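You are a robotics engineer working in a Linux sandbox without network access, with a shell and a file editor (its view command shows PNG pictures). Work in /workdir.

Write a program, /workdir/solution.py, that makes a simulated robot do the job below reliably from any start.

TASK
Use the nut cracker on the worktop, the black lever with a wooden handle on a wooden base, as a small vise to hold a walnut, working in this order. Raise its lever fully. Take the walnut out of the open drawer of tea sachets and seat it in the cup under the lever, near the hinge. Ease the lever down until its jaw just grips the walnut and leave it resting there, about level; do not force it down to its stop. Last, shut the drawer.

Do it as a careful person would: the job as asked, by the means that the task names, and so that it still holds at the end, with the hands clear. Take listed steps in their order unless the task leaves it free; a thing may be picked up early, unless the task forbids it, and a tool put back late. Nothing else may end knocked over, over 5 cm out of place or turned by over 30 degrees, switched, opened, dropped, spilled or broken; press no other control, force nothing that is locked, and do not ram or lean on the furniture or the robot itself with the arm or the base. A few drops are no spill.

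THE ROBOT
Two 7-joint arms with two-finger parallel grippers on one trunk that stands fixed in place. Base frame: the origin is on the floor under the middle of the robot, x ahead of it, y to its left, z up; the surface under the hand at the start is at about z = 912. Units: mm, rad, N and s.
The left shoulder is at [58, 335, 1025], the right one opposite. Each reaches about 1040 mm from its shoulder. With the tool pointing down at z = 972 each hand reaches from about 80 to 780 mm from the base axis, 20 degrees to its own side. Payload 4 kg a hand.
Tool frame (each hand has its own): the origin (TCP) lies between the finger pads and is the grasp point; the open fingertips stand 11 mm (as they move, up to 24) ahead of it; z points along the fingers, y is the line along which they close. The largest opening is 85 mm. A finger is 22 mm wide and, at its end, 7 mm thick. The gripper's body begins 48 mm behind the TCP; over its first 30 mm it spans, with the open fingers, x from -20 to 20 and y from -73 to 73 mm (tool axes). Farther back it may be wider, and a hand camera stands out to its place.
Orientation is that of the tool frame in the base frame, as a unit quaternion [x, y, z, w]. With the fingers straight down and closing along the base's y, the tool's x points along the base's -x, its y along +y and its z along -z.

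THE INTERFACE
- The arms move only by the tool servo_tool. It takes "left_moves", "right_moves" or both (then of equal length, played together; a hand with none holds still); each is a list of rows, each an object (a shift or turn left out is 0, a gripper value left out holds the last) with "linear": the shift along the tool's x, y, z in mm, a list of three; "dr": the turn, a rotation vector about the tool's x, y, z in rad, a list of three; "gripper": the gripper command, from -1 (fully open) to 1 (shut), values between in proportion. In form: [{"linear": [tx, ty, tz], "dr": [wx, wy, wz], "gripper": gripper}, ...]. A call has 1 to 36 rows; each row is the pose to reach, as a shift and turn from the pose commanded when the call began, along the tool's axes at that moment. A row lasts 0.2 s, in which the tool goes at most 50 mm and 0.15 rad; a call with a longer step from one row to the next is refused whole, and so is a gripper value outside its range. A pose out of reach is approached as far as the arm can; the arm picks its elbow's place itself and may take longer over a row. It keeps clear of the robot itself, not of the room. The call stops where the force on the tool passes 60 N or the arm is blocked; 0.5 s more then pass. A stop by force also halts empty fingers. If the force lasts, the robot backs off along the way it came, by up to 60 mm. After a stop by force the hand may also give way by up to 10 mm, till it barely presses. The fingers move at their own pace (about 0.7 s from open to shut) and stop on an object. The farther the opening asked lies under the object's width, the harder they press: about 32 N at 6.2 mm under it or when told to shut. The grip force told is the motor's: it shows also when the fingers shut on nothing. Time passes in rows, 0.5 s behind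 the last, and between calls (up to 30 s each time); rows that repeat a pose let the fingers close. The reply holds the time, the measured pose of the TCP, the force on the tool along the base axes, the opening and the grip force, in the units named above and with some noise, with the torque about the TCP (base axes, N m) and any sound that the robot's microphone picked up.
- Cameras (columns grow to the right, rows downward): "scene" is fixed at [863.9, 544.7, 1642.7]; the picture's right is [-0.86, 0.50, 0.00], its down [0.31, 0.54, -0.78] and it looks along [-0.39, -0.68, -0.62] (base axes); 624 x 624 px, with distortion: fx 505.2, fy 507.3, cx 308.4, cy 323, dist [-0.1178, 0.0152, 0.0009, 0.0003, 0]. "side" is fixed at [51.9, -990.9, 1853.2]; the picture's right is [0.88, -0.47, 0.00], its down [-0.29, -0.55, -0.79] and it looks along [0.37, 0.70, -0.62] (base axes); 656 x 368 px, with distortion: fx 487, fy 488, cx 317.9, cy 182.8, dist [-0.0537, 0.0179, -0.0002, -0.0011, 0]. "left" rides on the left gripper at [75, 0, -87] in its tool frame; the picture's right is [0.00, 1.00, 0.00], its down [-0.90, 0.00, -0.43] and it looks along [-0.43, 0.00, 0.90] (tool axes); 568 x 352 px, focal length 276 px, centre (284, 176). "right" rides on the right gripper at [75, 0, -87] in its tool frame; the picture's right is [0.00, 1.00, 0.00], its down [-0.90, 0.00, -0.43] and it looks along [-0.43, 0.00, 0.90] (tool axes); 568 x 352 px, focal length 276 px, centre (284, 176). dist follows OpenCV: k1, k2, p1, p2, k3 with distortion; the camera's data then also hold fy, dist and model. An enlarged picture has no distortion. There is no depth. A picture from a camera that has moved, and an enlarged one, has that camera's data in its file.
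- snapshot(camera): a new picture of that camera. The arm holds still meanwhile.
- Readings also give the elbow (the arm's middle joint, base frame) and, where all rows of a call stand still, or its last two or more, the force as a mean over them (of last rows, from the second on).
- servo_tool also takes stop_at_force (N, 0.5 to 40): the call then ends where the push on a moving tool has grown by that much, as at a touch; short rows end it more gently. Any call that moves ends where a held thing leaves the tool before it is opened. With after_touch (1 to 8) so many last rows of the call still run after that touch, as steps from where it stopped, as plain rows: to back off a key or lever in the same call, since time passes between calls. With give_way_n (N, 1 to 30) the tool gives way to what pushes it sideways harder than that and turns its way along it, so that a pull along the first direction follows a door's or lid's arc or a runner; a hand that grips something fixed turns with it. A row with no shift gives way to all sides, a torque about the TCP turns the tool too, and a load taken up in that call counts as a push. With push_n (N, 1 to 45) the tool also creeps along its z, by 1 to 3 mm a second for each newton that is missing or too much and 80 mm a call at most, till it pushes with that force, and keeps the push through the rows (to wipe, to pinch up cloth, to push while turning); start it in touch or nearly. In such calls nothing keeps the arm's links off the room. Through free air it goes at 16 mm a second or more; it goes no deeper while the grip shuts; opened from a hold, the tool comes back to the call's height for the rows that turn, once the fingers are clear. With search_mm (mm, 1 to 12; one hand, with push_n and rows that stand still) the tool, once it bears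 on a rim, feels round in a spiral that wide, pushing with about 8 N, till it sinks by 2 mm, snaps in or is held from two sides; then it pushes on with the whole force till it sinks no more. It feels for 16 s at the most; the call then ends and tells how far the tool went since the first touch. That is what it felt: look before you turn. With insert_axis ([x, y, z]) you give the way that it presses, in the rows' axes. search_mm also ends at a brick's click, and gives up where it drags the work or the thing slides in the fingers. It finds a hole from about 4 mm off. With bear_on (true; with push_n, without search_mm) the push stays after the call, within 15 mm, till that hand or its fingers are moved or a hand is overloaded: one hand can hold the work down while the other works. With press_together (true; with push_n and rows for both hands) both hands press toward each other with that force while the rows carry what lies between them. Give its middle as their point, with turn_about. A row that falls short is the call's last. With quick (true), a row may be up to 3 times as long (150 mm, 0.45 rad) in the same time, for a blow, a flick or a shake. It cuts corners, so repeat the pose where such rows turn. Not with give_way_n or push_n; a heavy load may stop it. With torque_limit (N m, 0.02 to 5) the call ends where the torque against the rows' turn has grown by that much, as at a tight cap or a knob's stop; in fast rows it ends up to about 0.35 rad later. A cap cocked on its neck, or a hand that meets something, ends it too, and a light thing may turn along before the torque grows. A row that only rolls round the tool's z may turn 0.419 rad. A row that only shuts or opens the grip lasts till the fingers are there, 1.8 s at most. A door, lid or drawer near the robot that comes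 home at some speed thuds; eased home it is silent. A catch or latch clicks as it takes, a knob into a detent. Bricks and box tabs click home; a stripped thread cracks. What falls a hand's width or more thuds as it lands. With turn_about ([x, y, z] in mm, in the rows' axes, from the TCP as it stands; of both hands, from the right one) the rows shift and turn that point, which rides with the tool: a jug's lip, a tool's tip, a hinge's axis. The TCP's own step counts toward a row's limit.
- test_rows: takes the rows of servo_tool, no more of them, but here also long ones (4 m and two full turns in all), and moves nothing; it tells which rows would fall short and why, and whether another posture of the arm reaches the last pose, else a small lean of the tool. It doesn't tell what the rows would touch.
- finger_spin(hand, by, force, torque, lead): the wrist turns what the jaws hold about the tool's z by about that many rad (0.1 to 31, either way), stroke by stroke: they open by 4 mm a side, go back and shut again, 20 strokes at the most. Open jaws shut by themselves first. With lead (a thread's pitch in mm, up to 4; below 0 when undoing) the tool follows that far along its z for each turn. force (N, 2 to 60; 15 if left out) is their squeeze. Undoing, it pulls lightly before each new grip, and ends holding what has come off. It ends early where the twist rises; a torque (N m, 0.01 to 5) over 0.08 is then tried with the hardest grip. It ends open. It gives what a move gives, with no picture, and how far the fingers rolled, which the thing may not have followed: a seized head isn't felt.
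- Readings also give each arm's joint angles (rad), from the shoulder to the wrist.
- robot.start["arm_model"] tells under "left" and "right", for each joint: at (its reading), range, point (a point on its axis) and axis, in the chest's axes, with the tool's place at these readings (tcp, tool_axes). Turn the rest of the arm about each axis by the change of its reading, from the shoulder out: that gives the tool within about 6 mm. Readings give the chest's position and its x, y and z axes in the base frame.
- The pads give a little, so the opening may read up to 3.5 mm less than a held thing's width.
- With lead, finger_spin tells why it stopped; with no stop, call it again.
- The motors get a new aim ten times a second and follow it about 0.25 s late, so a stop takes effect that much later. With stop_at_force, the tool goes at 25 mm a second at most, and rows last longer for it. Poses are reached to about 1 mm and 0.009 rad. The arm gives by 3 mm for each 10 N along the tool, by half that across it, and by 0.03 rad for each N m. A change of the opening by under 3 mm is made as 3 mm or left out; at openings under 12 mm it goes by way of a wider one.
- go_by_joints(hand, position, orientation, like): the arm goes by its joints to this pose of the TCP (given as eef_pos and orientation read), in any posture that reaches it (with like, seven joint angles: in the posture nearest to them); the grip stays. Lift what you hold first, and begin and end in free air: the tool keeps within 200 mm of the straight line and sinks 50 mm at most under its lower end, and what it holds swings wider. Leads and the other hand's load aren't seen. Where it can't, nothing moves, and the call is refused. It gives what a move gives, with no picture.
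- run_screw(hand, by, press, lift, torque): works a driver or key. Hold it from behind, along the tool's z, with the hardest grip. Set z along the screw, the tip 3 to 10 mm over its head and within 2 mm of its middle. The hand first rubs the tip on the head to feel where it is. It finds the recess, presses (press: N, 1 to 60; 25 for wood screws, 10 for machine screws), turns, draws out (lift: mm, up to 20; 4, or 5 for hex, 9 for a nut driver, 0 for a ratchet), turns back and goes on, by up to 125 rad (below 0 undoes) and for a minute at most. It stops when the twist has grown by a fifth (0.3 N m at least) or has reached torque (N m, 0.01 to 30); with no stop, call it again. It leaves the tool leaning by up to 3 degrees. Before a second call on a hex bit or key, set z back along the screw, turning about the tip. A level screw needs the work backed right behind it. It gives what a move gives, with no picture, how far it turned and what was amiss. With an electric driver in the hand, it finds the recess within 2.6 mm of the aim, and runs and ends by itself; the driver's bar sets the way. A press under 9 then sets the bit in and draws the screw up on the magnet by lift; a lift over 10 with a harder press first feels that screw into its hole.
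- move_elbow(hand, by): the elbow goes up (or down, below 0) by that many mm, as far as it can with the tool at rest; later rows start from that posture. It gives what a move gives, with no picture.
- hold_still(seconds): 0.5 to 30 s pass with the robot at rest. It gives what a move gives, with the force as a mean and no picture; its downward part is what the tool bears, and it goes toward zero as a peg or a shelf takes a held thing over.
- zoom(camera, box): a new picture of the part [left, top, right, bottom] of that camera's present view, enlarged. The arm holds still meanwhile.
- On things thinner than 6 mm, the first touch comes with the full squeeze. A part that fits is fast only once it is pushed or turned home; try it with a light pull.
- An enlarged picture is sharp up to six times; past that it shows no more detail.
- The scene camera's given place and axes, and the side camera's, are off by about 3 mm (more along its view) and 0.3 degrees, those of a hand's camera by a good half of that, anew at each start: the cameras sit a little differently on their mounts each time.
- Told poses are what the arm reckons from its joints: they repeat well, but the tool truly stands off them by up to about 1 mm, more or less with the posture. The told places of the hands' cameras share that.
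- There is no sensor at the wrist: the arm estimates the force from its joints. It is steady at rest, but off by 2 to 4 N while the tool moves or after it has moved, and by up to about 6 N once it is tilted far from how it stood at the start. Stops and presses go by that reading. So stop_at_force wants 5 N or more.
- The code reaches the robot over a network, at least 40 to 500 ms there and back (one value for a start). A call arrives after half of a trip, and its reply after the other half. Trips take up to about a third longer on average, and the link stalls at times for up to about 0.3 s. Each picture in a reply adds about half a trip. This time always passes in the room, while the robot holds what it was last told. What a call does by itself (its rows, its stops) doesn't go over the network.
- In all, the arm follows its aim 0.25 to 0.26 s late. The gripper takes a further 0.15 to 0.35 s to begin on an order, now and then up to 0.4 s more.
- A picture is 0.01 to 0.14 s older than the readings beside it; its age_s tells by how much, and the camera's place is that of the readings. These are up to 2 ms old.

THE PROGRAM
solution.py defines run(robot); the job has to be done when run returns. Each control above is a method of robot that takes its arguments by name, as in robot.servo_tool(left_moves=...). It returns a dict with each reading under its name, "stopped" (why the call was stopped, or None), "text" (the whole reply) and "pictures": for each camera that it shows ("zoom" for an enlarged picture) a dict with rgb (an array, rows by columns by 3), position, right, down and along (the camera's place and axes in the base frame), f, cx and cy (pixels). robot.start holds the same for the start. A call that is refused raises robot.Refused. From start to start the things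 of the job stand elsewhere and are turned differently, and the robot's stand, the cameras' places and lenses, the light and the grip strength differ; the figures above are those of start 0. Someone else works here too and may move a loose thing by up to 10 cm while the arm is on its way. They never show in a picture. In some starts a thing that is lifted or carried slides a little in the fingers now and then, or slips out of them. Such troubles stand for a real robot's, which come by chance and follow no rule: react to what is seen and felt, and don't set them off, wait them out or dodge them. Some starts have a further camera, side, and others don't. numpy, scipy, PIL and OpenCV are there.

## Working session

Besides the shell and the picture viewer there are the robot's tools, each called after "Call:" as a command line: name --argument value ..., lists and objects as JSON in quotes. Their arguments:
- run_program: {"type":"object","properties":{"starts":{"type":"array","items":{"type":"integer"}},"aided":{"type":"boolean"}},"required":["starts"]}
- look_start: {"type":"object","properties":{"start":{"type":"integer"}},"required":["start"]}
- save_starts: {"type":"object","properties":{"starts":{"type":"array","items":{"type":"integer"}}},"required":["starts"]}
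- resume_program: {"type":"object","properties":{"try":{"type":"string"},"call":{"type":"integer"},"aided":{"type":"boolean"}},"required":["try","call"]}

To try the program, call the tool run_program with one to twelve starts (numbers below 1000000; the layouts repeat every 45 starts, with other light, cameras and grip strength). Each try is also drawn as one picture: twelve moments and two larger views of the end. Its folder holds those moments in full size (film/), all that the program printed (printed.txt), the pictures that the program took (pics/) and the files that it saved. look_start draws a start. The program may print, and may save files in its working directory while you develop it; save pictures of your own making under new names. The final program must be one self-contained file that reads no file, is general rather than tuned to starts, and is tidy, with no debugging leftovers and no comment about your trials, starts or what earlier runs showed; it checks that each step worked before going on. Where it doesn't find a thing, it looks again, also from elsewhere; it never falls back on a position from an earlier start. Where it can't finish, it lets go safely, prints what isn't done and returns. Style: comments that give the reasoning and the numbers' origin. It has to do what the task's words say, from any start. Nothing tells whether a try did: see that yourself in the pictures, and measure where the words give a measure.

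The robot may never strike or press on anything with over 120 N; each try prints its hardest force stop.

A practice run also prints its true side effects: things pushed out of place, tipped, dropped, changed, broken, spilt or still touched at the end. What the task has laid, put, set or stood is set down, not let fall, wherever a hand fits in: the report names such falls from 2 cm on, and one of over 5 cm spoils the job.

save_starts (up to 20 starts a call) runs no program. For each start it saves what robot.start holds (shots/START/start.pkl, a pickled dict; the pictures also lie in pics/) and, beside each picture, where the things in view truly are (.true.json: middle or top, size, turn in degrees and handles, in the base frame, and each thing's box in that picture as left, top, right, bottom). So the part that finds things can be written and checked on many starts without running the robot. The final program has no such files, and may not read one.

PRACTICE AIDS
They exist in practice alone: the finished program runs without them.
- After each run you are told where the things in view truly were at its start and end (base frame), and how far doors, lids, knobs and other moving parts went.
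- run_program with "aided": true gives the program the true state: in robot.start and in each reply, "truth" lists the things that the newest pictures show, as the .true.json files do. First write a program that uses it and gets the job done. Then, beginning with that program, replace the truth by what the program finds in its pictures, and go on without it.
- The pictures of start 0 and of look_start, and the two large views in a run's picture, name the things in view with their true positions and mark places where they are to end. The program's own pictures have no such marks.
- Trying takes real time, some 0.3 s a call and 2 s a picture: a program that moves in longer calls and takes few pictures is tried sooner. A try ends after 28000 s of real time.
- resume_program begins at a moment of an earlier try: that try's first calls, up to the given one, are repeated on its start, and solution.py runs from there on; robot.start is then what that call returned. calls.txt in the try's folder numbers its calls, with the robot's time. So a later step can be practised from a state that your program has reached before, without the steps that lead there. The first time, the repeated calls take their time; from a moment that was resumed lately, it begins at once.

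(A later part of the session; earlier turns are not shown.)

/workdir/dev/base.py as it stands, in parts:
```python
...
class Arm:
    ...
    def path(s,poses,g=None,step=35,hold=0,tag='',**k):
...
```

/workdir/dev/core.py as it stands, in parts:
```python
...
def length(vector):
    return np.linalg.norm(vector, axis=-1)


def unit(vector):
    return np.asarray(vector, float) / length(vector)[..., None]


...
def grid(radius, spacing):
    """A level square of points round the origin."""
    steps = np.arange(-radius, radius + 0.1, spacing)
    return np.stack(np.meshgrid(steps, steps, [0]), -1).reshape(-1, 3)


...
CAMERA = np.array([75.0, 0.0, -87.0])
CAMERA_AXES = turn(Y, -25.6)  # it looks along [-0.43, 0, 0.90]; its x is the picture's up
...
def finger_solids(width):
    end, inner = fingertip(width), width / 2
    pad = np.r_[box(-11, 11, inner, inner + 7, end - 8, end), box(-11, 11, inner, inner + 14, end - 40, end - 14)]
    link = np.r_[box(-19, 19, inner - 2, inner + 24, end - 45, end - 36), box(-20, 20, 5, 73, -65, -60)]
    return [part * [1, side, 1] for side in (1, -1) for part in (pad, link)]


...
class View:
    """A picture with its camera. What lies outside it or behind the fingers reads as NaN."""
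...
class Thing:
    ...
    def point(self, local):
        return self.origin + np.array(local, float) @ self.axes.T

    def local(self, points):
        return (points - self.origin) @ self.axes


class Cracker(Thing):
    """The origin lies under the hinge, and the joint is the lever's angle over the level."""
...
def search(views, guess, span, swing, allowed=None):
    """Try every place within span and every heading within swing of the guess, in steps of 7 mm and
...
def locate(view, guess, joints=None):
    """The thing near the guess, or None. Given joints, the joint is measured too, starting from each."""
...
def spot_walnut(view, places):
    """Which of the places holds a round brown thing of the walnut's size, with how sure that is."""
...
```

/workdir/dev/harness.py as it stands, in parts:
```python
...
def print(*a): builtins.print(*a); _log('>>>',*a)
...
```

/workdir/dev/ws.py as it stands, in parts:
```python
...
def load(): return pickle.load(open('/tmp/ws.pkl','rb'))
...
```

View /workdir/runs/031_start150/film.png

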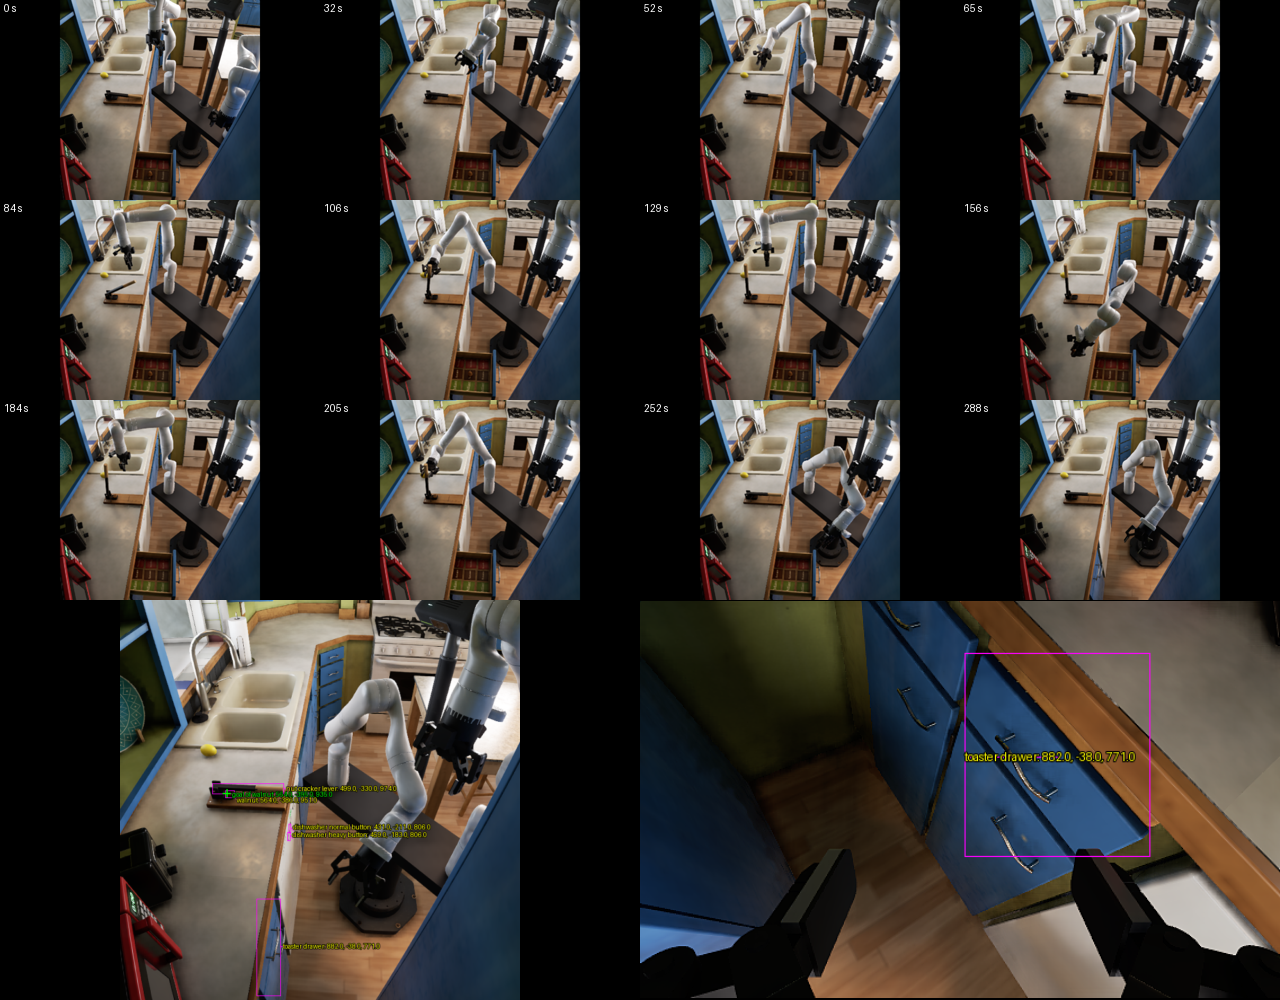

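Call:
run_program --starts '[159,160,161,162,163,164,165,166,167,168,169,170]'

```text
start 159: the program ran to its end; ended at 243 s after 122 calls; force stops 0; side effects: none; picture: runs/032_start159/film.png
truly, at the start (base frame, mm): nut cracker lever middle [622.0, -410.0, 961.0], turned to -6.0 degrees (shut -6.0, open 80.0); walnut middle [665.0, 97.0, 766.0], turned 116.0 degrees; nut cracker cup top [687.0, -474.0, 935.0], turned -135.0 degrees; toaster drawer middle [705.0, 68.0, 771.0], slid to 250.0 (shut 0.0, open 340.0); tea sachet middle [576.0, 96.0, 749.0], turned -132.0 degrees; tea sachet middle [627.0, 147.0, 749.0], turned -135.0 degrees; tea sachet middle [676.0, 199.0, 749.0], turned -134.0 degrees; tea sachet middle [632.0, 38.0, 749.0], turned -131.0 degrees
truly, at the end (base frame, mm): nut cracker lever middle [623.0, -411.0, 974.0], turned to -0.4 degrees (shut -6.0, open 80.0); walnut middle [679.0, -475.0, 951.0], turned 57.0 degrees; nut cracker cup top [687.0, -475.0, 935.0], turned -135.0 degrees; toaster drawer middle [882.0, -109.0, 771.0], slid to -0.0 (shut 0.0, open 340.0); tea sachet middle [757.0, -85.0, 749.0], turned -132.0 degrees; tea sachet middle [808.0, -34.0, 749.0], turned -135.0 degrees; tea sachet middle [857.0, 18.0, 749.0], turned -134.0 degrees; dishwasher heavy button middle [459.0, -254.0, 806.0], slid to -0.0 (shut 0.0, open 2.0); tea sachet middle [813.0, -143.0, 749.0], turned -131.0 degrees; dishwasher normal button middle [431.0, -282.0, 806.0], slid to -0.0 (shut 0.0, open 2.0)
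truly, parts that move: nut cracker lever turns from -6 (shut) to 80 (open) degrees: -6 at the start, -6 to 80 on the way, -0.4 at the end; toaster drawer slides from 0 (shut) to 340 (open) mm: 250 at the start, -0 to 250 on the way, -0 at the end; dishwasher quick button slides from 0 (shut) to 2 (open) mm: -0 at the start, -0 to -0 on the way, -0 at the end; dishwasher cancel button slides from 0 (shut) to 2 (open) mm: -0 at the start, -0 to -0 on the way, -0 at the end; dishwasher normal button slides from 0 (shut) to 2 (open) mm: -0 at the start, -0 to -0 on the way, -0 at the end; dishwasher heavy button slides from 0 (shut) to 2 (open) mm: -0 at the start, -0 to -0 on the way, -0 at the end; dishwasher start button slides from 0 (shut) to 2 (open) mm: -0 at the start, -0 to -0 on the way, -0 at the end; browning dial turns from 0 (shut) to 180 (open) degrees: 90 at the start, 90 to 90 on the way, 90 at the end
Done: the lever rests on the walnut at -0.7 degrees, and the drawer is shut.

start 160: the program ran to its end; ended at 291 s after 127 calls; force stops 0; side effects: none; picture: runs/032_start160/film.png
truly, at the start (base frame, mm): nut cracker lever middle [579.0, -296.0, 961.0], turned to -6.0 degrees (shut -6.0, open 80.0); walnut middle [732.0, 116.0, 766.0], turned 63.0 degrees; nut cracker cup top [643.0, -360.0, 935.0], turned -135.0 degrees; toaster drawer middle [705.0, 138.0, 771.0], slid to 250.0 (shut 0.0, open 340.0)
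truly, at the end (base frame, mm): nut cracker lever middle [581.0, -297.0, 974.0], turned to -0.4 degrees (shut -6.0, open 80.0); walnut middle [646.0, -362.0, 951.0], turned 36.0 degrees; nut cracker cup top [646.0, -362.0, 935.0], turned -135.0 degrees; toaster drawer middle [882.0, -38.0, 771.0], slid to -0.0 (shut 0.0, open 340.0); tea sachet middle [764.0, -22.0, 749.0], turned -131.0 degrees; tea sachet middle [815.0, 30.0, 749.0], turned -135.0 degrees; tea sachet middle [864.0, 82.0, 749.0], turned -134.0 degrees; dishwasher heavy button middle [459.0, -183.0, 806.0], slid to -0.0 (shut 0.0, open 2.0); dishwasher normal button middle [431.0, -211.0, 806.0], slid to -0.0 (shut 0.0, open 2.0); tea sachet middle [819.0, -78.0, 749.0], turned -130.0 degrees
truly, parts that move: nut cracker lever turns from -6 (shut) to 80 (open) degrees: -6 at the start, -6 to 80 on the way, -0.4 at the end; toaster drawer slides from 0 (shut) to 340 (open) mm: 250 at the start, -0 to 250 on the way, -0 at the end; dishwasher quick button slides from 0 (shut) to 2 (open) mm: -0 at the start, -0 to -0 on the way, -0 at the end; dishwasher normal button slides from 0 (shut) to 2 (open) mm: -0 at the start, -0 to -0 on the way, -0 at the end; dishwasher cancel button slides from 0 (shut) to 2 (open) mm: -0 at the start, -0 to -0 on the way, -0 at the end; dishwasher heavy button slides from 0 (shut) to 2 (open) mm: -0 at the start, -0 to -0 on the way, -0 at the end; dishwasher start button slides from 0 (shut) to 2 (open) mm: -0 at the start, -0 to -0 on the way, -0 at the end; browning dial turns from 0 (shut) to 180 (open) degrees: 90 at the start, 90 to 90 on the way, 90 at the end
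Done: the lever rests on the walnut at -0.5 degrees, and the drawer is shut.

start 161: the program ran to its end; ended at 278 s after 126 calls; force stops 0; side effects: none; picture: runs/032_start161/film.png
truly, at the start (base frame, mm): nut cracker lever middle [599.0, -316.0, 961.0], turned to -6.0 degrees (shut -6.0, open 80.0); walnut middle [721.0, 223.0, 766.0], turned 29.0 degrees; nut cracker cup top [663.0, -380.0, 935.0], turned -135.0 degrees; toaster drawer middle [705.0, 138.0, 771.0], slid to 250.0 (shut 0.0, open 340.0)
truly, at the end (base frame, mm): nut cracker lever middle [600.0, -315.0, 974.0], turned to -0.4 degrees (shut -6.0, open 80.0); walnut middle [666.0, -380.0, 951.0], turned -46.0 degrees; nut cracker cup top [664.0, -380.0, 935.0], turned -135.0 degrees; toaster drawer middle [882.0, -38.0, 771.0], slid to -0.0 (shut 0.0, open 340.0); tea sachet middle [756.0, -14.0, 749.0], turned -132.0 degrees; tea sachet middle [807.0, 37.0, 749.0], turned -135.0 degrees; tea sachet middle [856.0, 89.0, 749.0], turned -134.0 degrees; dishwasher heavy button middle [459.0, -183.0, 806.0], slid to -0.0 (shut 0.0, open 2.0); tea sachet middle [813.0, -72.0, 749.0], turned -131.0 degrees; dishwasher normal button middle [431.0, -211.0, 806.0], slid to -0.0 (shut 0.0, open 2.0); tea sachet middle [866.0, -21.0, 749.0], turned -132.0 degrees
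truly, parts that move: nut cracker lever turns from -6 (shut) to 80 (open) degrees: -6 at the start, -6 to 80 on the way, -0.4 at the end; toaster drawer slides from 0 (shut) to 340 (open) mm: 250 at the start, -0 to 250 on the way, -0 at the end; dishwasher quick button slides from 0 (shut) to 2 (open) mm: -0 at the start, -0 to -0 on the way, -0 at the end; dishwasher normal button slides from 0 (shut) to 2 (open) mm: -0 at the start, -0 to -0 on the way, -0 at the end; dishwasher heavy button slides from 0 (shut) to 2 (open) mm: -0 at the start, -0 to -0 on the way, -0 at the end; dishwasher cancel button slides from 0 (shut) to 2 (open) mm: -0 at the start, -0 to -0 on the way, -0 at the end; dishwasher start button slides from 0 (shut) to 2 (open) mm: -0 at the start, -0 to -0 on the way, -0 at the end; browning dial turns from 0 (shut) to 180 (open) degrees: 90 at the start, 90 to 90 on the way, 90 at the end
Done: the lever rests on the walnut at -0.7 degrees, and the drawer is shut.

start 162: the program ran to its end; ended at 308 s after 138 calls; force stops 0; side effects: none; picture: runs/032_start162/film.png
truly, at the start (base frame, mm): nut cracker lever middle [624.0, -207.0, 961.0], turned to -6.0 degrees (shut -6.0, open 80.0); walnut middle [694.0, 140.0, 766.0], turned 129.0 degrees; nut cracker cup top [688.0, -271.0, 935.0], turned -135.0 degrees; toaster drawer middle [705.0, 138.0, 771.0], slid to 250.0 (shut 0.0, open 340.0); nut cracker middle [638.0, -221.0, 950.0], turned -135.0 degrees; lemon middle [615.0, -579.0, 935.0], turned -133.0 degrees; dishwasher quick button middle [402.0, -240.0, 806.0], slid to -0.0 (shut 0.0, open 2.0); dishwasher normal button middle [431.0, -211.0, 806.0], slid to -0.0 (shut 0.0, open 2.0); dishwasher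 heavy button middle [459.0, -183.0, 806.0], slid to -0.0 (shut 0.0, open 2.0); dishwasher cancel button middle [346.0, -296.0, 806.0], slid to -0.0 (shut 0.0, open 2.0); dishwasher start button middle [300.0, -342.0, 806.0], slid to -0.0 (shut 0.0, open 2.0); plate easel middle [830.0, -446.0, 1346.0], turned -165.0 degrees; painted plate middle [826.0, -430.0, 1374.0], turned -165.0 degrees; browning dial middle [871.0, -209.0, 954.0], turned to 90.0 degrees (shut 0.0, open 180.0)
truly, at the end (base frame, mm): nut cracker lever middle [624.0, -207.0, 978.0], turned to 1.2 degrees (shut -6.0, open 80.0); walnut middle [694.0, -277.0, 952.0], turned 64.0 degrees; nut cracker cup top [688.0, -272.0, 935.0], turned -135.0 degrees; toaster drawer middle [882.0, -38.0, 771.0], slid to -0.0 (shut 0.0, open 340.0); tea sachet middle [754.0, -12.0, 749.0], turned -132.0 degrees; tea sachet middle [805.0, 39.0, 749.0], turned -135.0 degrees; tea sachet middle [854.0, 91.0, 749.0], turned -134.0 degrees; dishwasher heavy button middle [459.0, -183.0, 806.0], slid to -0.0 (shut 0.0, open 2.0); nut cracker middle [638.0, -222.0, 950.0], turned -135.0 degrees; tea sachet middle [810.0, -70.0, 749.0], turned -131.0 degrees; dishwasher normal button middle [431.0, -211.0, 806.0], slid to -0.0 (shut 0.0, open 2.0); tea sachet middle [863.0, -19.0, 749.0], turned -132.0 degrees
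truly, parts that move: nut cracker lever turns from -6 (shut) to 80 (open) degrees: -6 at the start, -6 to 80 on the way, 1.2 at the end; toaster drawer slides from 0 (shut) to 340 (open) mm: 250 at the start, -0 to 250 on the way, -0 at the end; dishwasher quick button slides from 0 (shut) to 2 (open) mm: -0 at the start, -0 to -0 on the way, -0 at the end; dishwasher normal button slides from 0 (shut) to 2 (open) mm: -0 at the start, -0 to -0 on the way, -0 at the end; dishwasher heavy button slides from 0 (shut) to 2 (open) mm: -0 at the start, -0 to -0 on the way, -0 at the end; dishwasher cancel button slides from 0 (shut) to 2 (open) mm: -0 at the start, -0 to -0 on the way, -0 at the end; dishwasher start button slides from 0 (shut) to 2 (open) mm: -0 at the start, -0 to -0 on the way, -0 at the end; browning dial turns from 0 (shut) to 180 (open) degrees: 90 at the start, 90 to 90 on the way, 90 at the end
Could not seat the walnut in the cup at this attempt: the walnut lies beside the cup's middle.
Done: the lever rests on the walnut at 0.8 degrees, and the drawer is shut.

start 163: the program ran to its end; ended at 330 s after 142 calls; force stops 0; side effects: none; picture: runs/032_start163/film.png
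truly, at the start (base frame, mm): nut cracker lever middle [657.0, -173.0, 961.0], turned to -6.0 degrees (shut -6.0, open 80.0); walnut middle [705.0, 158.0, 766.0], turned 148.0 degrees; nut cracker cup top [721.0, -238.0, 935.0], turned -135.0 degrees; toaster drawer middle [705.0, 138.0, 771.0], slid to 250.0 (shut 0.0, open 340.0); dishwasher cancel button middle [346.0, -296.0, 806.0], slid to -0.0 (shut 0.0, open 2.0); dishwasher start button middle [300.0, -342.0, 806.0], slid to -0.0 (shut 0.0, open 2.0); dishwasher quick button middle [402.0, -240.0, 806.0], slid to -0.0 (shut 0.0, open 2.0); dishwasher normal button middle [431.0, -211.0, 806.0], slid to -0.0 (shut 0.0, open 2.0); dishwasher heavy button middle [459.0, -183.0, 806.0], slid to -0.0 (shut 0.0, open 2.0); nut cracker middle [671.0, -188.0, 950.0], turned -135.0 degrees; lemon middle [648.0, -546.0, 935.0], turned -133.0 degrees
truly, at the end (base frame, mm): nut cracker lever middle [658.0, -175.0, 974.0], turned to -0.4 degrees (shut -6.0, open 80.0); walnut middle [721.0, -239.0, 951.0], turned 115.0 degrees; nut cracker cup top [722.0, -240.0, 935.0], turned -135.0 degrees; toaster drawer middle [882.0, -38.0, 771.0], slid to -0.0 (shut 0.0, open 340.0); tea sachet middle [758.0, -15.0, 749.0], turned -132.0 degrees; tea sachet middle [809.0, 36.0, 749.0], turned -135.0 degrees; tea sachet middle [858.0, 87.0, 749.0], turned -134.0 degrees; nut cracker middle [672.0, -190.0, 950.0], turned -135.0 degrees; dishwasher heavy button middle [459.0, -183.0, 806.0], slid to -0.0 (shut 0.0, open 2.0); tea sachet middle [814.0, -74.0, 749.0], turned -131.0 degrees; dishwasher normal button middle [431.0, -211.0, 806.0], slid to -0.0 (shut 0.0, open 2.0)
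truly, parts that move: nut cracker lever turns from -6 (shut) to 80 (open) degrees: -6 at the start, -6 to 80 on the way, -0.4 at the end; toaster drawer slides from 0 (shut) to 340 (open) mm: 250 at the start, -0 to 250 on the way, -0 at the end; dishwasher cancel button slides from 0 (shut) to 2 (open) mm: -0 at the start, -0 to -0 on the way, -0 at the end; dishwasher start button slides from 0 (shut) to 2 (open) mm: -0 at the start, -0 to -0 on the way, -0 at the end; dishwasher quick button slides from 0 (shut) to 2 (open) mm: -0 at the start, -0 to -0 on the way, -0 at the end; dishwasher normal button slides from 0 (shut) to 2 (open) mm: -0 at the start, -0 to -0 on the way, -0 at the end; dishwasher heavy button slides from 0 (shut) to 2 (open) mm: -0 at the start, -0 to -0 on the way, -0 at the end; browning dial turns from 0 (shut) to 180 (open) degrees: 90 at the start, 90 to 90 on the way, 90 at the end
Done: the lever rests on the walnut at -0.7 degrees, and the drawer is shut.

start 164: the program ran to its end; ended at 271 s after 128 calls; force stops 0; side effects: none; picture: runs/032_start164/film.png
truly, at the start (base frame, mm): nut cracker lever middle [609.0, -292.0, 961.0], turned to -6.0 degrees (shut -6.0, open 80.0); walnut middle [719.0, 144.0, 766.0], turned -107.0 degrees; nut cracker cup top [673.0, -356.0, 935.0], turned -135.0 degrees; toaster drawer middle [705.0, 68.0, 771.0], slid to 250.0 (shut 0.0, open 340.0); tea sachet middle [576.0, 96.0, 749.0], turned -132.0 degrees; tea sachet middle [627.0, 147.0, 749.0], turned -135.0 degrees; tea sachet middle [676.0, 199.0, 749.0], turned -134.0 degrees; tea sachet middle [632.0, 38.0, 749.0], turned -131.0 degrees
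truly, at the end (base frame, mm): nut cracker lever middle [610.0, -293.0, 974.0], turned to -0.4 degrees (shut -6.0, open 80.0); walnut middle [674.0, -357.0, 951.0], turned -172.0 degrees; nut cracker cup top [674.0, -357.0, 935.0], turned -135.0 degrees; toaster drawer middle [882.0, -109.0, 771.0], slid to -0.0 (shut 0.0, open 340.0); tea sachet middle [757.0, -85.0, 749.0], turned -132.0 degrees; tea sachet middle [808.0, -34.0, 749.0], turned -135.0 degrees; tea sachet middle [858.0, 17.0, 749.0], turned -134.0 degrees; nut cracker middle [624.0, -308.0, 950.0], turned -135.0 degrees; tea sachet middle [814.0, -144.0, 749.0], turned -131.0 degrees
truly, parts that move: nut cracker lever turns from -6 (shut) to 80 (open) degrees: -6 at the start, -6 to 80 on the way, -0.4 at the end; toaster drawer slides from 0 (shut) to 340 (open) mm: 250 at the start, -0 to 250 on the way, -0 at the end; dishwasher normal button slides from 0 (shut) to 2 (open) mm: -0 at the start, -0 to -0 on the way, -0 at the end; dishwasher heavy button slides from 0 (shut) to 2 (open) mm: -0 at the start, -0 to -0 on the way, -0 at the end; dishwasher quick button slides from 0 (shut) to 2 (open) mm: -0 at the start, -0 to -0 on the way, -0 at the end; dishwasher cancel button slides from 0 (shut) to 2 (open) mm: -0 at the start, -0 to -0 on the way, -0 at the end; browning dial turns from 0 (shut) to 180 (open) degrees: 90 at the start, 90 to 90 on the way, 90 at the end; toaster cancel button slides from 0 (shut) to 2 (open) mm: -0 at the start, -0 to -0 on the way, -0 at the end
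Done: the lever rests on the walnut at -0.8 degrees, and the drawer is shut.

start 165: the program ran to its end; ended at 349 s after 133 calls; force stops 0; side effects: none; picture: runs/032_start165/film.png
truly, at the start (base frame, mm): nut cracker lever middle [520.0, -311.0, 961.0], turned to -6.0 degrees (shut -6.0, open 80.0); walnut middle [682.0, 180.0, 766.0], turned 155.0 degrees; nut cracker cup top [584.0, -375.0, 935.0], turned -135.0 degrees; toaster drawer middle [705.0, 138.0, 771.0], slid to 250.0 (shut 0.0, open 340.0); nut cracker middle [534.0, -325.0, 950.0], turned -135.0 degrees
truly, at the end (base frame, mm): nut cracker lever middle [522.0, -310.0, 984.0], turned to 3.8 degrees (shut -6.0, open 80.0); walnut middle [592.0, -379.0, 953.0], turned 108.0 degrees; nut cracker cup top [586.0, -375.0, 935.0], turned -135.0 degrees; toaster drawer middle [882.0, -38.0, 771.0], slid to -0.0 (shut 0.0, open 340.0); tea sachet middle [766.0, -24.0, 749.0], turned -132.0 degrees; tea sachet middle [818.0, 27.0, 749.0], turned -135.0 degrees; tea sachet middle [866.0, 79.0, 749.0], turned -134.0 degrees; dishwasher heavy button middle [459.0, -183.0, 806.0], slid to -0.0 (shut 0.0, open 2.0); dishwasher normal button middle [431.0, -211.0, 806.0], slid to -0.0 (shut 0.0, open 2.0)
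truly, parts that move: nut cracker lever turns from -6 (shut) to 80 (open) degrees: -6 at the start, -6 to 80 on the way, 3.8 at the end; toaster drawer slides from 0 (shut) to 340 (open) mm: 250 at the start, -0 to 250 on the way, -0 at the end; dishwasher quick button slides from 0 (shut) to 2 (open) mm: -0 at the start, -0 to -0 on the way, -0 at the end; dishwasher cancel button slides from 0 (shut) to 2 (open) mm: -0 at the start, -0 to -0 on the way, -0 at the end; dishwasher normal button slides from 0 (shut) to 2 (open) mm: -0 at the start, -0 to -0 on the way, -0 at the end; dishwasher start button slides from 0 (shut) to 2 (open) mm: -0 at the start, -0 to -0 on the way, -0 at the end; dishwasher heavy button slides from 0 (shut) to 2 (open) mm: -0 at the start, -0 to -0 on the way, -0 at the end; toaster cancel button slides from 0 (shut) to 2 (open) mm: -0 at the start, -0 to -0 on the way, -0 at the end
Could not seat the walnut in the cup at this attempt: the walnut lies beside the cup's middle.
Done: the lever rests on the walnut at 3.7 degrees, and the drawer is shut.

start 166: the program ran to its end; ended at 311 s after 130 calls; force stops 0; side effects: none; picture: runs/032_start166/film.png
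truly, at the start (base frame, mm): nut cracker lever middle [595.0, -236.0, 961.0], turned to -6.0 degrees (shut -6.0, open 80.0); walnut middle [767.0, 185.0, 765.0], turned 65.0 degrees; nut cracker cup top [659.0, -300.0, 935.0], turned -135.0 degrees; toaster drawer middle [705.0, 138.0, 771.0], slid to 250.0 (shut 0.0, open 340.0)
truly, at the end (base frame, mm): nut cracker lever middle [595.0, -235.0, 974.0], turned to -0.4 degrees (shut -6.0, open 80.0); walnut middle [662.0, -297.0, 951.0], turned -4.0 degrees; nut cracker cup top [659.0, -299.0, 935.0], turned -135.0 degrees; toaster drawer middle [882.0, -38.0, 771.0], slid to -0.0 (shut 0.0, open 340.0); tea sachet middle [759.0, -16.0, 749.0], turned -132.0 degrees; tea sachet middle [810.0, 35.0, 749.0], turned -135.0 degrees; tea sachet middle [859.0, 86.0, 749.0], turned -134.0 degrees; dishwasher heavy button middle [459.0, -183.0, 806.0], slid to -0.0 (shut 0.0, open 2.0); tea sachet middle [815.0, -74.0, 749.0], turned -131.0 degrees; dishwasher normal button middle [431.0, -211.0, 806.0], slid to -0.0 (shut 0.0, open 2.0)
truly, parts that move: nut cracker lever turns from -6 (shut) to 80 (open) degrees: -6 at the start, -6 to 80 on the way, -0.4 at the end; toaster drawer slides from 0 (shut) to 340 (open) mm: 250 at the start, -0 to 250 on the way, -0 at the end; dishwasher quick button slides from 0 (shut) to 2 (open) mm: -0 at the start, -0 to -0 on the way, -0 at the end; dishwasher normal button slides from 0 (shut) to 2 (open) mm: -0 at the start, -0 to -0 on the way, -0 at the end; dishwasher heavy button slides from 0 (shut) to 2 (open) mm: -0 at the start, -0 to -0 on the way, -0 at the end; dishwasher cancel button slides from 0 (shut) to 2 (open) mm: -0 at the start, -0 to -0 on the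 way, -0 at the end; dishwasher start button slides from 0 (shut) to 2 (open) mm: -0 at the start, -0 to -0 on the way, -0 at the end; browning dial turns from 0 (shut) to 180 (open) degrees: 90 at the start, 90 to 90 on the way, 90 at the end
Done: the lever rests on the walnut at -0.4 degrees, and the drawer is shut.

start 167: the program ran to its end; ended at 281 s after 129 calls; force stops 0; side effects: none; picture: runs/032_start167/film.png
truly, at the start (base frame, mm): nut cracker lever middle [624.0, -207.0, 961.0], turned to -6.0 degrees (shut -6.0, open 80.0); walnut middle [680.0, 185.0, 766.0], turned 166.0 degrees; nut cracker cup top [688.0, -271.0, 935.0], turned -135.0 degrees; toaster drawer middle [705.0, 138.0, 771.0], slid to 250.0 (shut 0.0, open 340.0)
truly, at the end (base frame, mm): nut cracker lever middle [625.0, -207.0, 978.0], turned to 1.3 degrees (shut -6.0, open 80.0); walnut middle [687.0, -266.0, 952.0], turned 100.0 degrees; nut cracker cup top [690.0, -272.0, 935.0], turned -135.0 degrees; toaster drawer middle [882.0, -38.0, 771.0], slid to -0.0 (shut 0.0, open 340.0); tea sachet middle [755.0, -12.0, 749.0], turned -132.0 degrees; tea sachet middle [806.0, 38.0, 749.0], turned -135.0 degrees; tea sachet middle [855.0, 90.0, 749.0], turned -134.0 degrees; dishwasher heavy button middle [459.0, -183.0, 806.0], slid to -0.0 (shut 0.0, open 2.0); nut cracker middle [640.0, -222.0, 950.0], turned -135.0 degrees; tea sachet middle [811.0, -71.0, 749.0], turned -131.0 degrees
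truly, parts that move: nut cracker lever turns from -6 (shut) to 80 (open) degrees: -6 at the start, -6 to 80 on the way, 1.3 at the end; toaster drawer slides from 0 (shut) to 340 (open) mm: 250 at the start, -0 to 250 on the way, -0 at the end; dishwasher normal button slides from 0 (shut) to 2 (open) mm: -0 at the start, -0 to -0 on the way, -0 at the end; dishwasher quick button slides from 0 (shut) to 2 (open) mm: -0 at the start, -0 to -0 on the way, -0 at the end; dishwasher heavy button slides from 0 (shut) to 2 (open) mm: -0 at the start, -0 to -0 on the way, -0 at the end; dishwasher cancel button slides from 0 (shut) to 2 (open) mm: -0 at the start, -0 to -0 on the way, -0 at the end; browning dial turns from 0 (shut) to 180 (open) degrees: 90 at the start, 90 to 90 on the way, 90 at the end; toaster cancel button slides from 0 (shut) to 2 (open) mm: -0 at the start, -0 to -0 on the way, -0 at the end
Done: the lever rests on the walnut at 1.0 degrees, and the drawer is shut.

start 168: the program ran to its end; ended at 275 s after 125 calls; force stops 0; side effects: none; picture: runs/032_start168/film.png
truly, at the start (base frame, mm): nut cracker lever middle [626.0, -343.0, 961.0], turned to -6.0 degrees (shut -6.0, open 80.0); walnut middle [740.0, 218.0, 766.0], turned -106.0 degrees; nut cracker cup top [690.0, -407.0, 935.0], turned -135.0 degrees; toaster drawer middle [705.0, 138.0, 771.0], slid to 250.0 (shut 0.0, open 340.0)
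truly, at the end (base frame, mm): nut cracker lever middle [627.0, -343.0, 974.0], turned to -0.4 degrees (shut -6.0, open 80.0); walnut middle [691.0, -408.0, 951.0], turned 168.0 degrees; nut cracker cup top [692.0, -408.0, 935.0], turned -135.0 degrees; toaster drawer middle [882.0, -38.0, 771.0], slid to -0.0 (shut 0.0, open 340.0); tea sachet middle [763.0, -20.0, 749.0], turned -132.0 degrees; tea sachet middle [813.0, 31.0, 749.0], turned -135.0 degrees; tea sachet middle [862.0, 83.0, 749.0], turned -134.0 degrees; dishwasher heavy button middle [459.0, -183.0, 806.0], slid to -0.0 (shut 0.0, open 2.0); tea sachet middle [818.0, -78.0, 749.0], turned -131.0 degrees
truly, parts that move: nut cracker lever turns from -6 (shut) to 80 (open) degrees: -6 at the start, -6 to 80 on the way, -0.4 at the end; toaster drawer slides from 0 (shut) to 340 (open) mm: 250 at the start, -0 to 250 on the way, -0 at the end; dishwasher quick button slides from 0 (shut) to 2 (open) mm: -0 at the start, -0 to -0 on the way, -0 at the end; dishwasher normal button slides from 0 (shut) to 2 (open) mm: -0 at the start, -0 to -0 on the way, -0 at the end; dishwasher cancel button slides from 0 (shut) to 2 (open) mm: -0 at the start, -0 to -0 on the way, -0 at the end; dishwasher heavy button slides from 0 (shut) to 2 (open) mm: -0 at the start, -0 to -0 on the way, -0 at the end; dishwasher start button slides from 0 (shut) to 2 (open) mm: -0 at the start, -0 to -0 on the way, -0 at the end; browning dial turns from 0 (shut) to 180 (open) degrees: 90 at the start, 90 to 90 on the way, 90 at the end
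Done: the lever rests on the walnut at -0.8 degrees, and the drawer is shut.

start 169: the program ran to its end; ended at 302 s after 129 calls; force stops 0; side effects: none; picture: runs/032_start169/film.png
truly, at the start (base frame, mm): nut cracker lever middle [524.0, -306.0, 961.0], turned to -6.0 degrees (shut -6.0, open 80.0); walnut middle [767.0, 154.0, 766.0], turned 71.0 degrees; nut cracker cup top [588.0, -370.0, 935.0], turned -135.0 degrees; toaster drawer middle [705.0, 138.0, 771.0], slid to 250.0 (shut 0.0, open 340.0); nut cracker middle [539.0, -321.0, 950.0], turned -135.0 degrees
truly, at the end (base frame, mm): nut cracker lever middle [525.0, -308.0, 974.0], turned to -0.3 degrees (shut -6.0, open 80.0); walnut middle [586.0, -369.0, 951.0], turned 19.0 degrees; nut cracker cup top [590.0, -372.0, 935.0], turned -135.0 degrees; toaster drawer middle [882.0, -38.0, 771.0], slid to -0.0 (shut 0.0, open 340.0); tea sachet middle [758.0, -15.0, 749.0], turned -132.0 degrees; tea sachet middle [809.0, 36.0, 749.0], turned -135.0 degrees; tea sachet middle [858.0, 88.0, 749.0], turned -134.0 degrees; dishwasher heavy button middle [459.0, -183.0, 806.0], slid to -0.0 (shut 0.0, open 2.0); tea sachet middle [814.0, -74.0, 749.0], turned -131.0 degrees; dishwasher normal button middle [431.0, -211.0, 806.0], slid to -0.0 (shut 0.0, open 2.0)
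truly, parts that move: nut cracker lever turns from -6 (shut) to 80 (open) degrees: -6 at the start, -6 to 80 on the way, -0.3 at the end; toaster drawer slides from 0 (shut) to 340 (open) mm: 250 at the start, -0 to 250 on the way, -0 at the end; dishwasher quick button slides from 0 (shut) to 2 (open) mm: -0 at the start, -0 to -0 on the way, -0 at the end; dishwasher cancel button slides from 0 (shut) to 2 (open) mm: -0 at the start, -0 to -0 on the way, -0 at the end; dishwasher normal button slides from 0 (shut) to 2 (open) mm: -0 at the start, -0 to -0 on the way, -0 at the end; dishwasher heavy button slides from 0 (shut) to 2 (open) mm: -0 at the start, -0 to -0 on the way, -0 at the end; dishwasher start button slides from 0 (shut) to 2 (open) mm: -0 at the start, -0 to -0 on the way, -0 at the end; toaster cancel button slides from 0 (shut) to 2 (open) mm: -0 at the start, -0 to -0 on the way, -0 at the end
Done: the lever rests on the walnut at -0.3 degrees, and the drawer is shut.

start 170: the program ran to its end; ended at 299 s after 126 calls; force stops 0; side effects: none; picture: runs/032_start170/film.png
truly, at the start (base frame, mm): nut cracker lever middle [635.0, -267.0, 961.0], turned to -6.0 degrees (shut -6.0, open 80.0); walnut middle [715.0, 138.0, 766.0], turned -152.0 degrees; nut cracker cup top [699.0, -331.0, 935.0], turned -135.0 degrees; toaster drawer middle [705.0, 68.0, 771.0], slid to 250.0 (shut 0.0, open 340.0); tea sachet middle [576.0, 96.0, 749.0], turned -132.0 degrees; tea sachet middle [627.0, 147.0, 749.0], turned -135.0 degrees; tea sachet middle [676.0, 199.0, 749.0], turned -134.0 degrees; tea sachet middle [632.0, 38.0, 749.0], turned -131.0 degrees
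truly, at the end (base frame, mm): nut cracker lever middle [635.0, -267.0, 979.0], turned to 1.5 degrees (shut -6.0, open 80.0); walnut middle [696.0, -339.0, 952.0], turned 151.0 degrees; nut cracker cup top [699.0, -332.0, 935.0], turned -135.0 degrees; toaster drawer middle [882.0, -109.0, 771.0], slid to -0.0 (shut 0.0, open 340.0); tea sachet middle [760.0, -88.0, 749.0], turned -132.0 degrees; tea sachet middle [811.0, -37.0, 749.0], turned -135.0 degrees; tea sachet middle [860.0, 14.0, 749.0], turned -134.0 degrees; nut cracker middle [650.0, -282.0, 950.0], turned -135.0 degrees; tea sachet middle [816.0, -146.0, 749.0], turned -131.0 degrees
truly, parts that move: nut cracker lever turns from -6 (shut) to 80 (open) degrees: -6 at the start, -6 to 80 on the way, 1.5 at the end; toaster drawer slides from 0 (shut) to 340 (open) mm: 250 at the start, -0 to 250 on the way, -0 at the end; dishwasher heavy button slides from 0 (shut) to 2 (open) mm: -0 at the start, -0 to -0 on the way, -0 at the end; dishwasher normal button slides from 0 (shut) to 2 (open) mm: -0 at the start, -0 to -0 on the way, -0 at the end; dishwasher quick button slides from 0 (shut) to 2 (open) mm: -0 at the start, -0 to -0 on the way, -0 at the end; dishwasher cancel button slides from 0 (shut) to 2 (open) mm: -0 at the start, -0 to -0 on the way, -0 at the end; browning dial turns from 0 (shut) to 180 (open) degrees: 90 at the start, 90 to 90 on the way, 90 at the end; toaster cancel button slides from 0 (shut) to 2 (open) mm: -0 at the start, -0 to -0 on the way, -0 at the end
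Done: the lever rests on the walnut at 1.2 degrees, and the drawer is shut.
```

```bash
cd /workdir && for s in 165 162; do ls runs/032_start$s/pics | grep png | tr '\n' ' '; echo; done; sed -n 72,108p runs/032_start165/calls.txt | awk '{printf "%s:%s:%s  ",$1,$2,$4}'; echo; sed -n 72,115p runs/032_start162/calls.txt | awk '{printf "%s:%s:%s  ",$1,$2,$4}'; python - <<'EOF'
from PIL import Image, ImageDraw
import glob,os
rows=[]
for s in (165,162):
    f=sorted(glob.glob(f'runs/032_start{s}/pics/*.png'))
    f=[x for x in f if not os.path.basename(x).startswith('000')]
    z=[i for i,x in enumerate(f) if 'zoom' in x]
    sel=f[z[3]:z[3]+8]
    rows.append(sel)
W,H=400,248
im=Image.new('RGB',(W*4,H*4))
for r,sel in enumerate(rows):
    for k,x in enumerate(sel):
        t=Image.open(x).convert('RGB').resize((W,H)); ImageDraw.Draw(t).text((4,4),x.split('/')[1][-3:]+' '+os.path.basename(x),fill='yellow')
        im.paste(t,((k%4)*W,(2*r+k//4)*H))
im.save('dev/o.png')
EOF
```

```text
000_left.png 000_right.png 000_scene.png 000_side.png 010_right.png 021_right.png 030_right.png 048_right.png 065_right.png 077_right.png 078_zoom.png 081_zoom.png 083_zoom.png 089_zoom.png 091_right.png 103_right.png 104_zoom.png 112_right.png 113_zoom.png 124_right.png 139_right.png 152_right.png 166_right.png 
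000_left.png 000_right.png 000_scene.png 000_side.png 010_right.png 022_right.png 031_right.png 050_right.png 068_right.png 081_right.png 082_zoom.png 084_zoom.png 086_zoom.png 093_zoom.png 095_right.png 107_right.png 108_zoom.png 116_right.png 117_zoom.png 129_right.png 144_right.png 157_right.png 171_right.png 
72:197.7:servo_tool  73:199.1:servo_tool  74:200.8:servo_tool  75:202.7:servo_tool  76:204.1:servo_tool  77:205.9:servo_tool  78:208.1:servo_tool  79:208.5:snapshot  80:209.6:zoom  81:211.4:servo_tool  82:213.6:servo_tool  83:215.8:go_by_joints  84:217.8:go_by_joints  85:220.6:go_by_joints  86:222.5:servo_tool  87:223.0:snapshot  88:224.0:zoom  89:227.4:servo_tool  90:230.0:go_by_joints  91:232.5:go_by_joints  92:235.6:go_by_joints  93:238.9:go_by_joints  94:241.8:go_by_joints  95:244.2:go_by_joints  96:245.9:servo_tool  97:246.4:snapshot  98:250.5:go_by_joints  99:253.2:go_by_joints  100:255.1:servo_tool  101:256.9:servo_tool  102:258.8:servo_tool  103:266.2:servo_tool  104:267.8:servo_tool  105:272.4:servo_tool  106:273.9:servo_tool  107:276.3:servo_tool  108:278.3:go_by_joints  
72:157.5:servo_tool  73:157.9:snapshot  74:160.7:servo_tool  75:161.9:servo_tool  76:166.2:servo_tool  77:167.4:servo_tool  78:168.8:servo_tool  79:170.1:servo_tool  80:171.3:servo_tool  81:173.1:servo_tool  82:175.2:servo_tool  83:175.5:snapshot  84:176.4:zoom  85:178.3:servo_tool  86:180.4:servo_tool  87:182.2:go_by_joints  88:183.9:go_by_joints  89:185.6:go_by_joints  90:187.5:servo_tool  91:187.8:snapshot  92:188.7:zoom  93:192.0:servo_tool  94:194.5:go_by_joints  95:196.8:go_by_joints  96:198.9:go_by_joints  97:201.2:go_by_joints  98:203.2:go_by_joints  99:205.0:go_by_joints  100:207.1:go_by_joints  101:208.8:servo_tool  102:209.1:snapshot  103:213.1:go_by_joints  104:215.3:go_by_joints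  105:217.0:servo_tool  106:218.7:servo_tool  107:220.3:servo_tool  108:227.6:servo_tool  109:229.0:servo_tool  110:233.9:servo_tool  111:235.4:servo_tool  112:237.7:servo_tool  113:239.7:go_by_joints  114:242.0:servo_tool  115:242.3:snapshot  
```

View /workdir/dev/o.png

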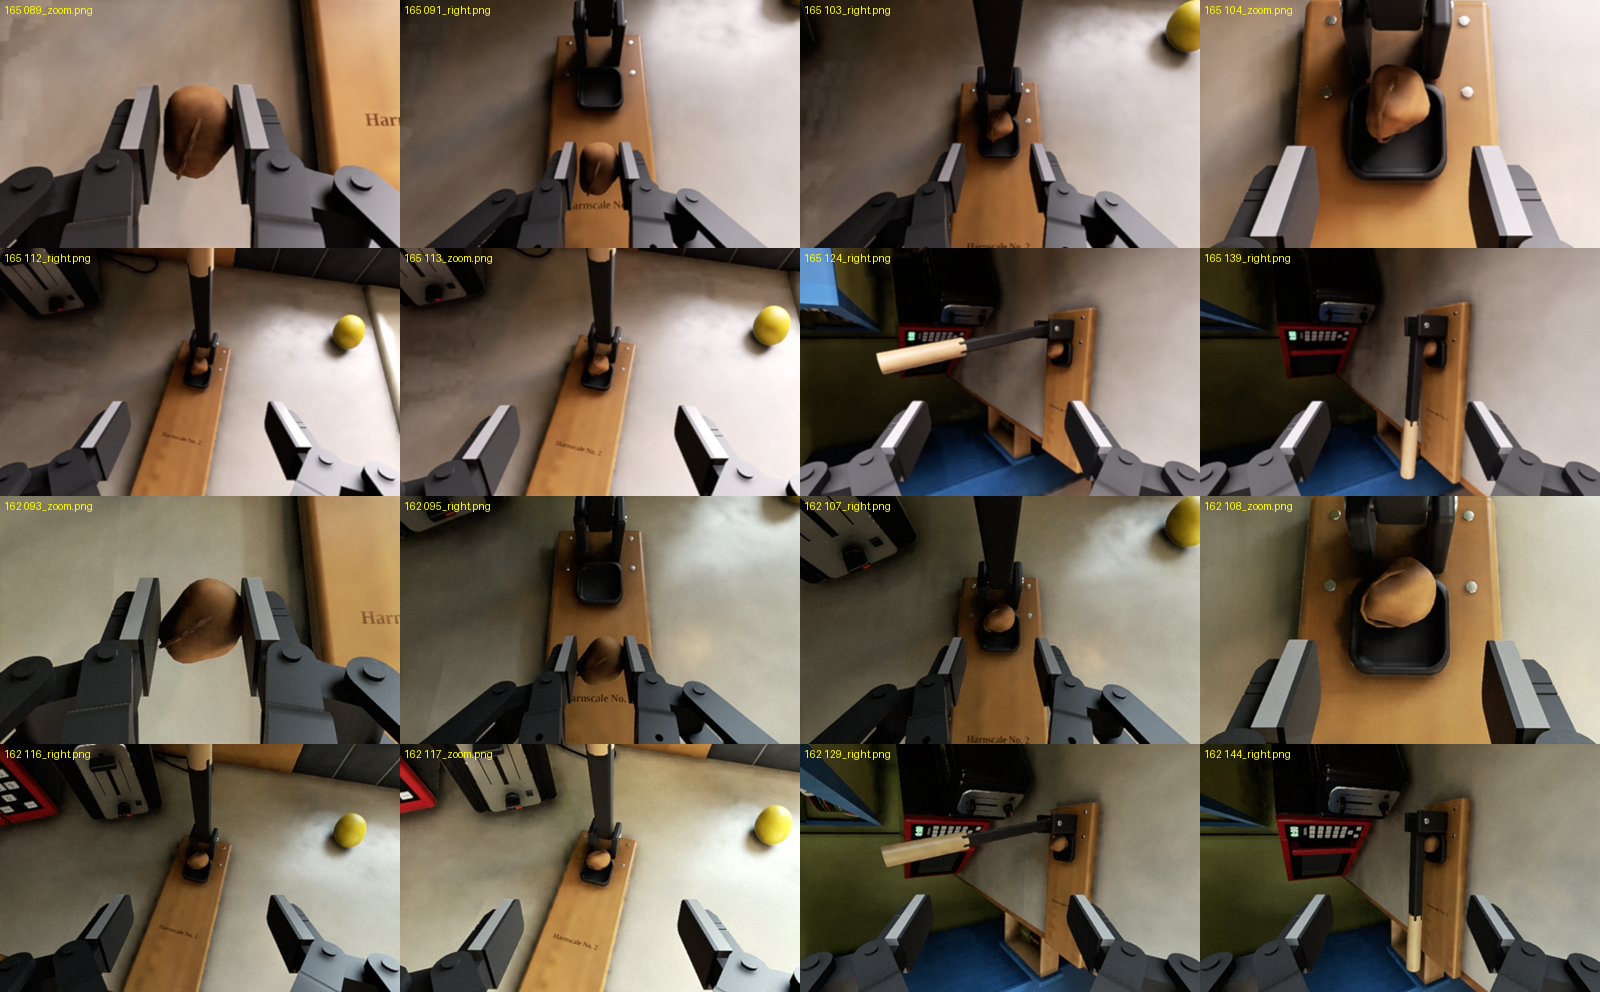

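```bash
cd /workdir && cat > dev/t11.py <<'EOF'
import sys,glob,os,json,re,numpy as np
sys.path.insert(0,'dev')
from core import *
from PIL import Image
from multiprocessing import Pool
def pic(f):
    d=json.load(open(f[:-4]+'.json')); d['rgb']=np.array(Image.open(f).convert('RGB')); return d
def pose(p):
    C=np.stack([-np.array(p['down']),p['right'],p['along']],1); A=C@CAMERA_AXES.T
    return np.array(p['position'])-A@CAMERA,A
def one(d):
    try: fin=float(re.search(r'at (-?[0-9.]+) degrees, and',open(d+'/printed.txt').read())[1])
    except Exception: return None
    f=[x for x in sorted(glob.glob(d+'/pics/*.png')) if not os.path.basename(x).startswith('000')]
    out=None
    for a,b in zip(f,f[1:]):
        if 'right' in a and 'zoom' in b:
            p=pic(a)
            if 1000<p['position'][2]<1160 and p['position'][1]<-50: out=(a,b)
    if not out: return None
    p,z=pic(out[0]),pic(out[1]); t,A=pose(p)
    fing=[t+s@A.T for s in finger_solids(45)]
    rear=unit(np.array([1,-1,0.])); g=t+A[:,2]*75+45*rear
    v=View(p,fing); c=locate(v,Cracker(g[0],g[1],-45,80))
    if c is None: return d,None
    seat=c.point(Cracker.SEAT); pl=seat+grid(24,3)
    n,s=spot_walnut(View(z,fing),pl)
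    return d,fin,c.local(n)-Cracker.SEAT,s
if __name__=='__main__':
    ds=sorted(x for pre in sys.argv[1:] for x in glob.glob(f'runs/{pre}*_start*'))
    R=[r for r in Pool(4).map(one,ds) if r and r[1] is not None]
    for d,fin,o,s in sorted(R,key=lambda r:r[1]): print(d[5:],f'{fin:5.1f} along {o[0]:5.1f} aside {o[1]:5.1f} len {length(o):4.1f}')
EOF
python dev/t11.py 026 027 028 029 03 2>&1 | tail -70
```

```text
027_start9  -3.7 along   0.3 aside  -1.2 len  1.3
027_start6  -3.4 along   0.4 aside  -0.0 len  0.4
028_start12  -2.7 along   5.2 aside  -3.5 len  6.3
026_start14  -2.2 along   5.9 aside   3.6 len  6.9
028_start13  -1.3 along  -0.2 aside  -5.0 len  5.0
031_start151  -1.2 along  -6.8 aside  -1.3 len  6.9
029_start144  -1.0 along   1.8 aside  -2.9 len  3.4
031_start152  -0.9 along -10.2 aside   0.8 len 10.2
028_start5  -0.8 along  -0.1 aside  -1.6 len  1.6
031_start148  -0.8 along   2.4 aside  -3.2 len  4.0
031_start153  -0.8 along   1.5 aside  -2.6 len  3.0
032_start164  -0.8 along  -1.3 aside  -0.6 len  1.5
032_start168  -0.8 along   1.1 aside  -1.5 len  1.9
029_start146  -0.7 along   0.5 aside  -2.9 len  3.1
031_start147  -0.7 along   3.0 aside   0.5 len  3.1
031_start157  -0.7 along   0.9 aside  -1.2 len  1.5
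031_start185  -0.7 along   0.0 aside  -1.0 len  1.0
032_start159  -0.7 along  -6.9 aside  -2.9 len  7.5
032_start161  -0.7 along   0.4 aside   1.3 len  1.4
032_start163  -0.7 along  -0.7 aside  -1.8 len  1.9
026_start7  -0.6 along   2.6 aside   0.7 len  2.8
029_start138  -0.6 along  -0.4 aside   0.9 len  1.1
029_start139  -0.6 along   1.4 aside  -0.5 len  1.6
026_start44  -0.5 along   2.5 aside   0.6 len  2.6
027_start4  -0.5 along  -2.3 aside  -0.3 len  2.3
031_start150  -0.5 along  -6.8 aside   5.2 len  8.6
031_start154  -0.5 along  -7.5 aside   0.1 len  7.6
031_start158  -0.5 along  -0.8 aside  -0.0 len  2.1
032_start160  -0.5 along   1.6 aside  -2.4 len  2.9
026_start10  -0.4 along   0.5 aside  -6.1 len  6.1
029_start141  -0.4 along   3.5 aside   0.3 len  3.5
031_start156  -0.4 along   2.4 aside   0.8 len  2.6
032_start166  -0.4 along  -0.1 aside   2.3 len  2.6
029_start140  -0.3 along   3.0 aside  -0.2 len  3.1
032_start169  -0.3 along  -3.9 aside  -2.8 len  4.8
027_start1  -0.2 along   1.0 aside  -5.9 len  6.0
027_start2  -0.2 along   0.8 aside  -4.5 len  4.6
029_start137  -0.2 along  -0.1 aside  -2.9 len  3.0
029_start143  -0.2 along   1.3 aside   0.3 len  1.4
031_start155  -0.2 along   0.6 aside   1.1 len  1.3
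030_start140  -0.1 along   4.3 aside  -0.8 len  4.4
029_start145  -0.0 along  -0.2 aside  -3.5 len  3.5
026_start17   0.2 along  -8.7 aside  -5.5 len 10.3
032_start162   0.8 along  11.7 aside  -1.8 len 11.8
029_start142   0.9 along  -6.5 aside   1.7 len  6.7
032_start167   1.0 along  -5.8 aside  -0.2 len  5.8
026_start11   1.2 along   0.9 aside  -4.6 len  4.7
032_start170   1.2 along   6.7 aside  -4.3 len  8.0
032_start165   3.7 along  11.8 aside   0.7 len 11.8
```

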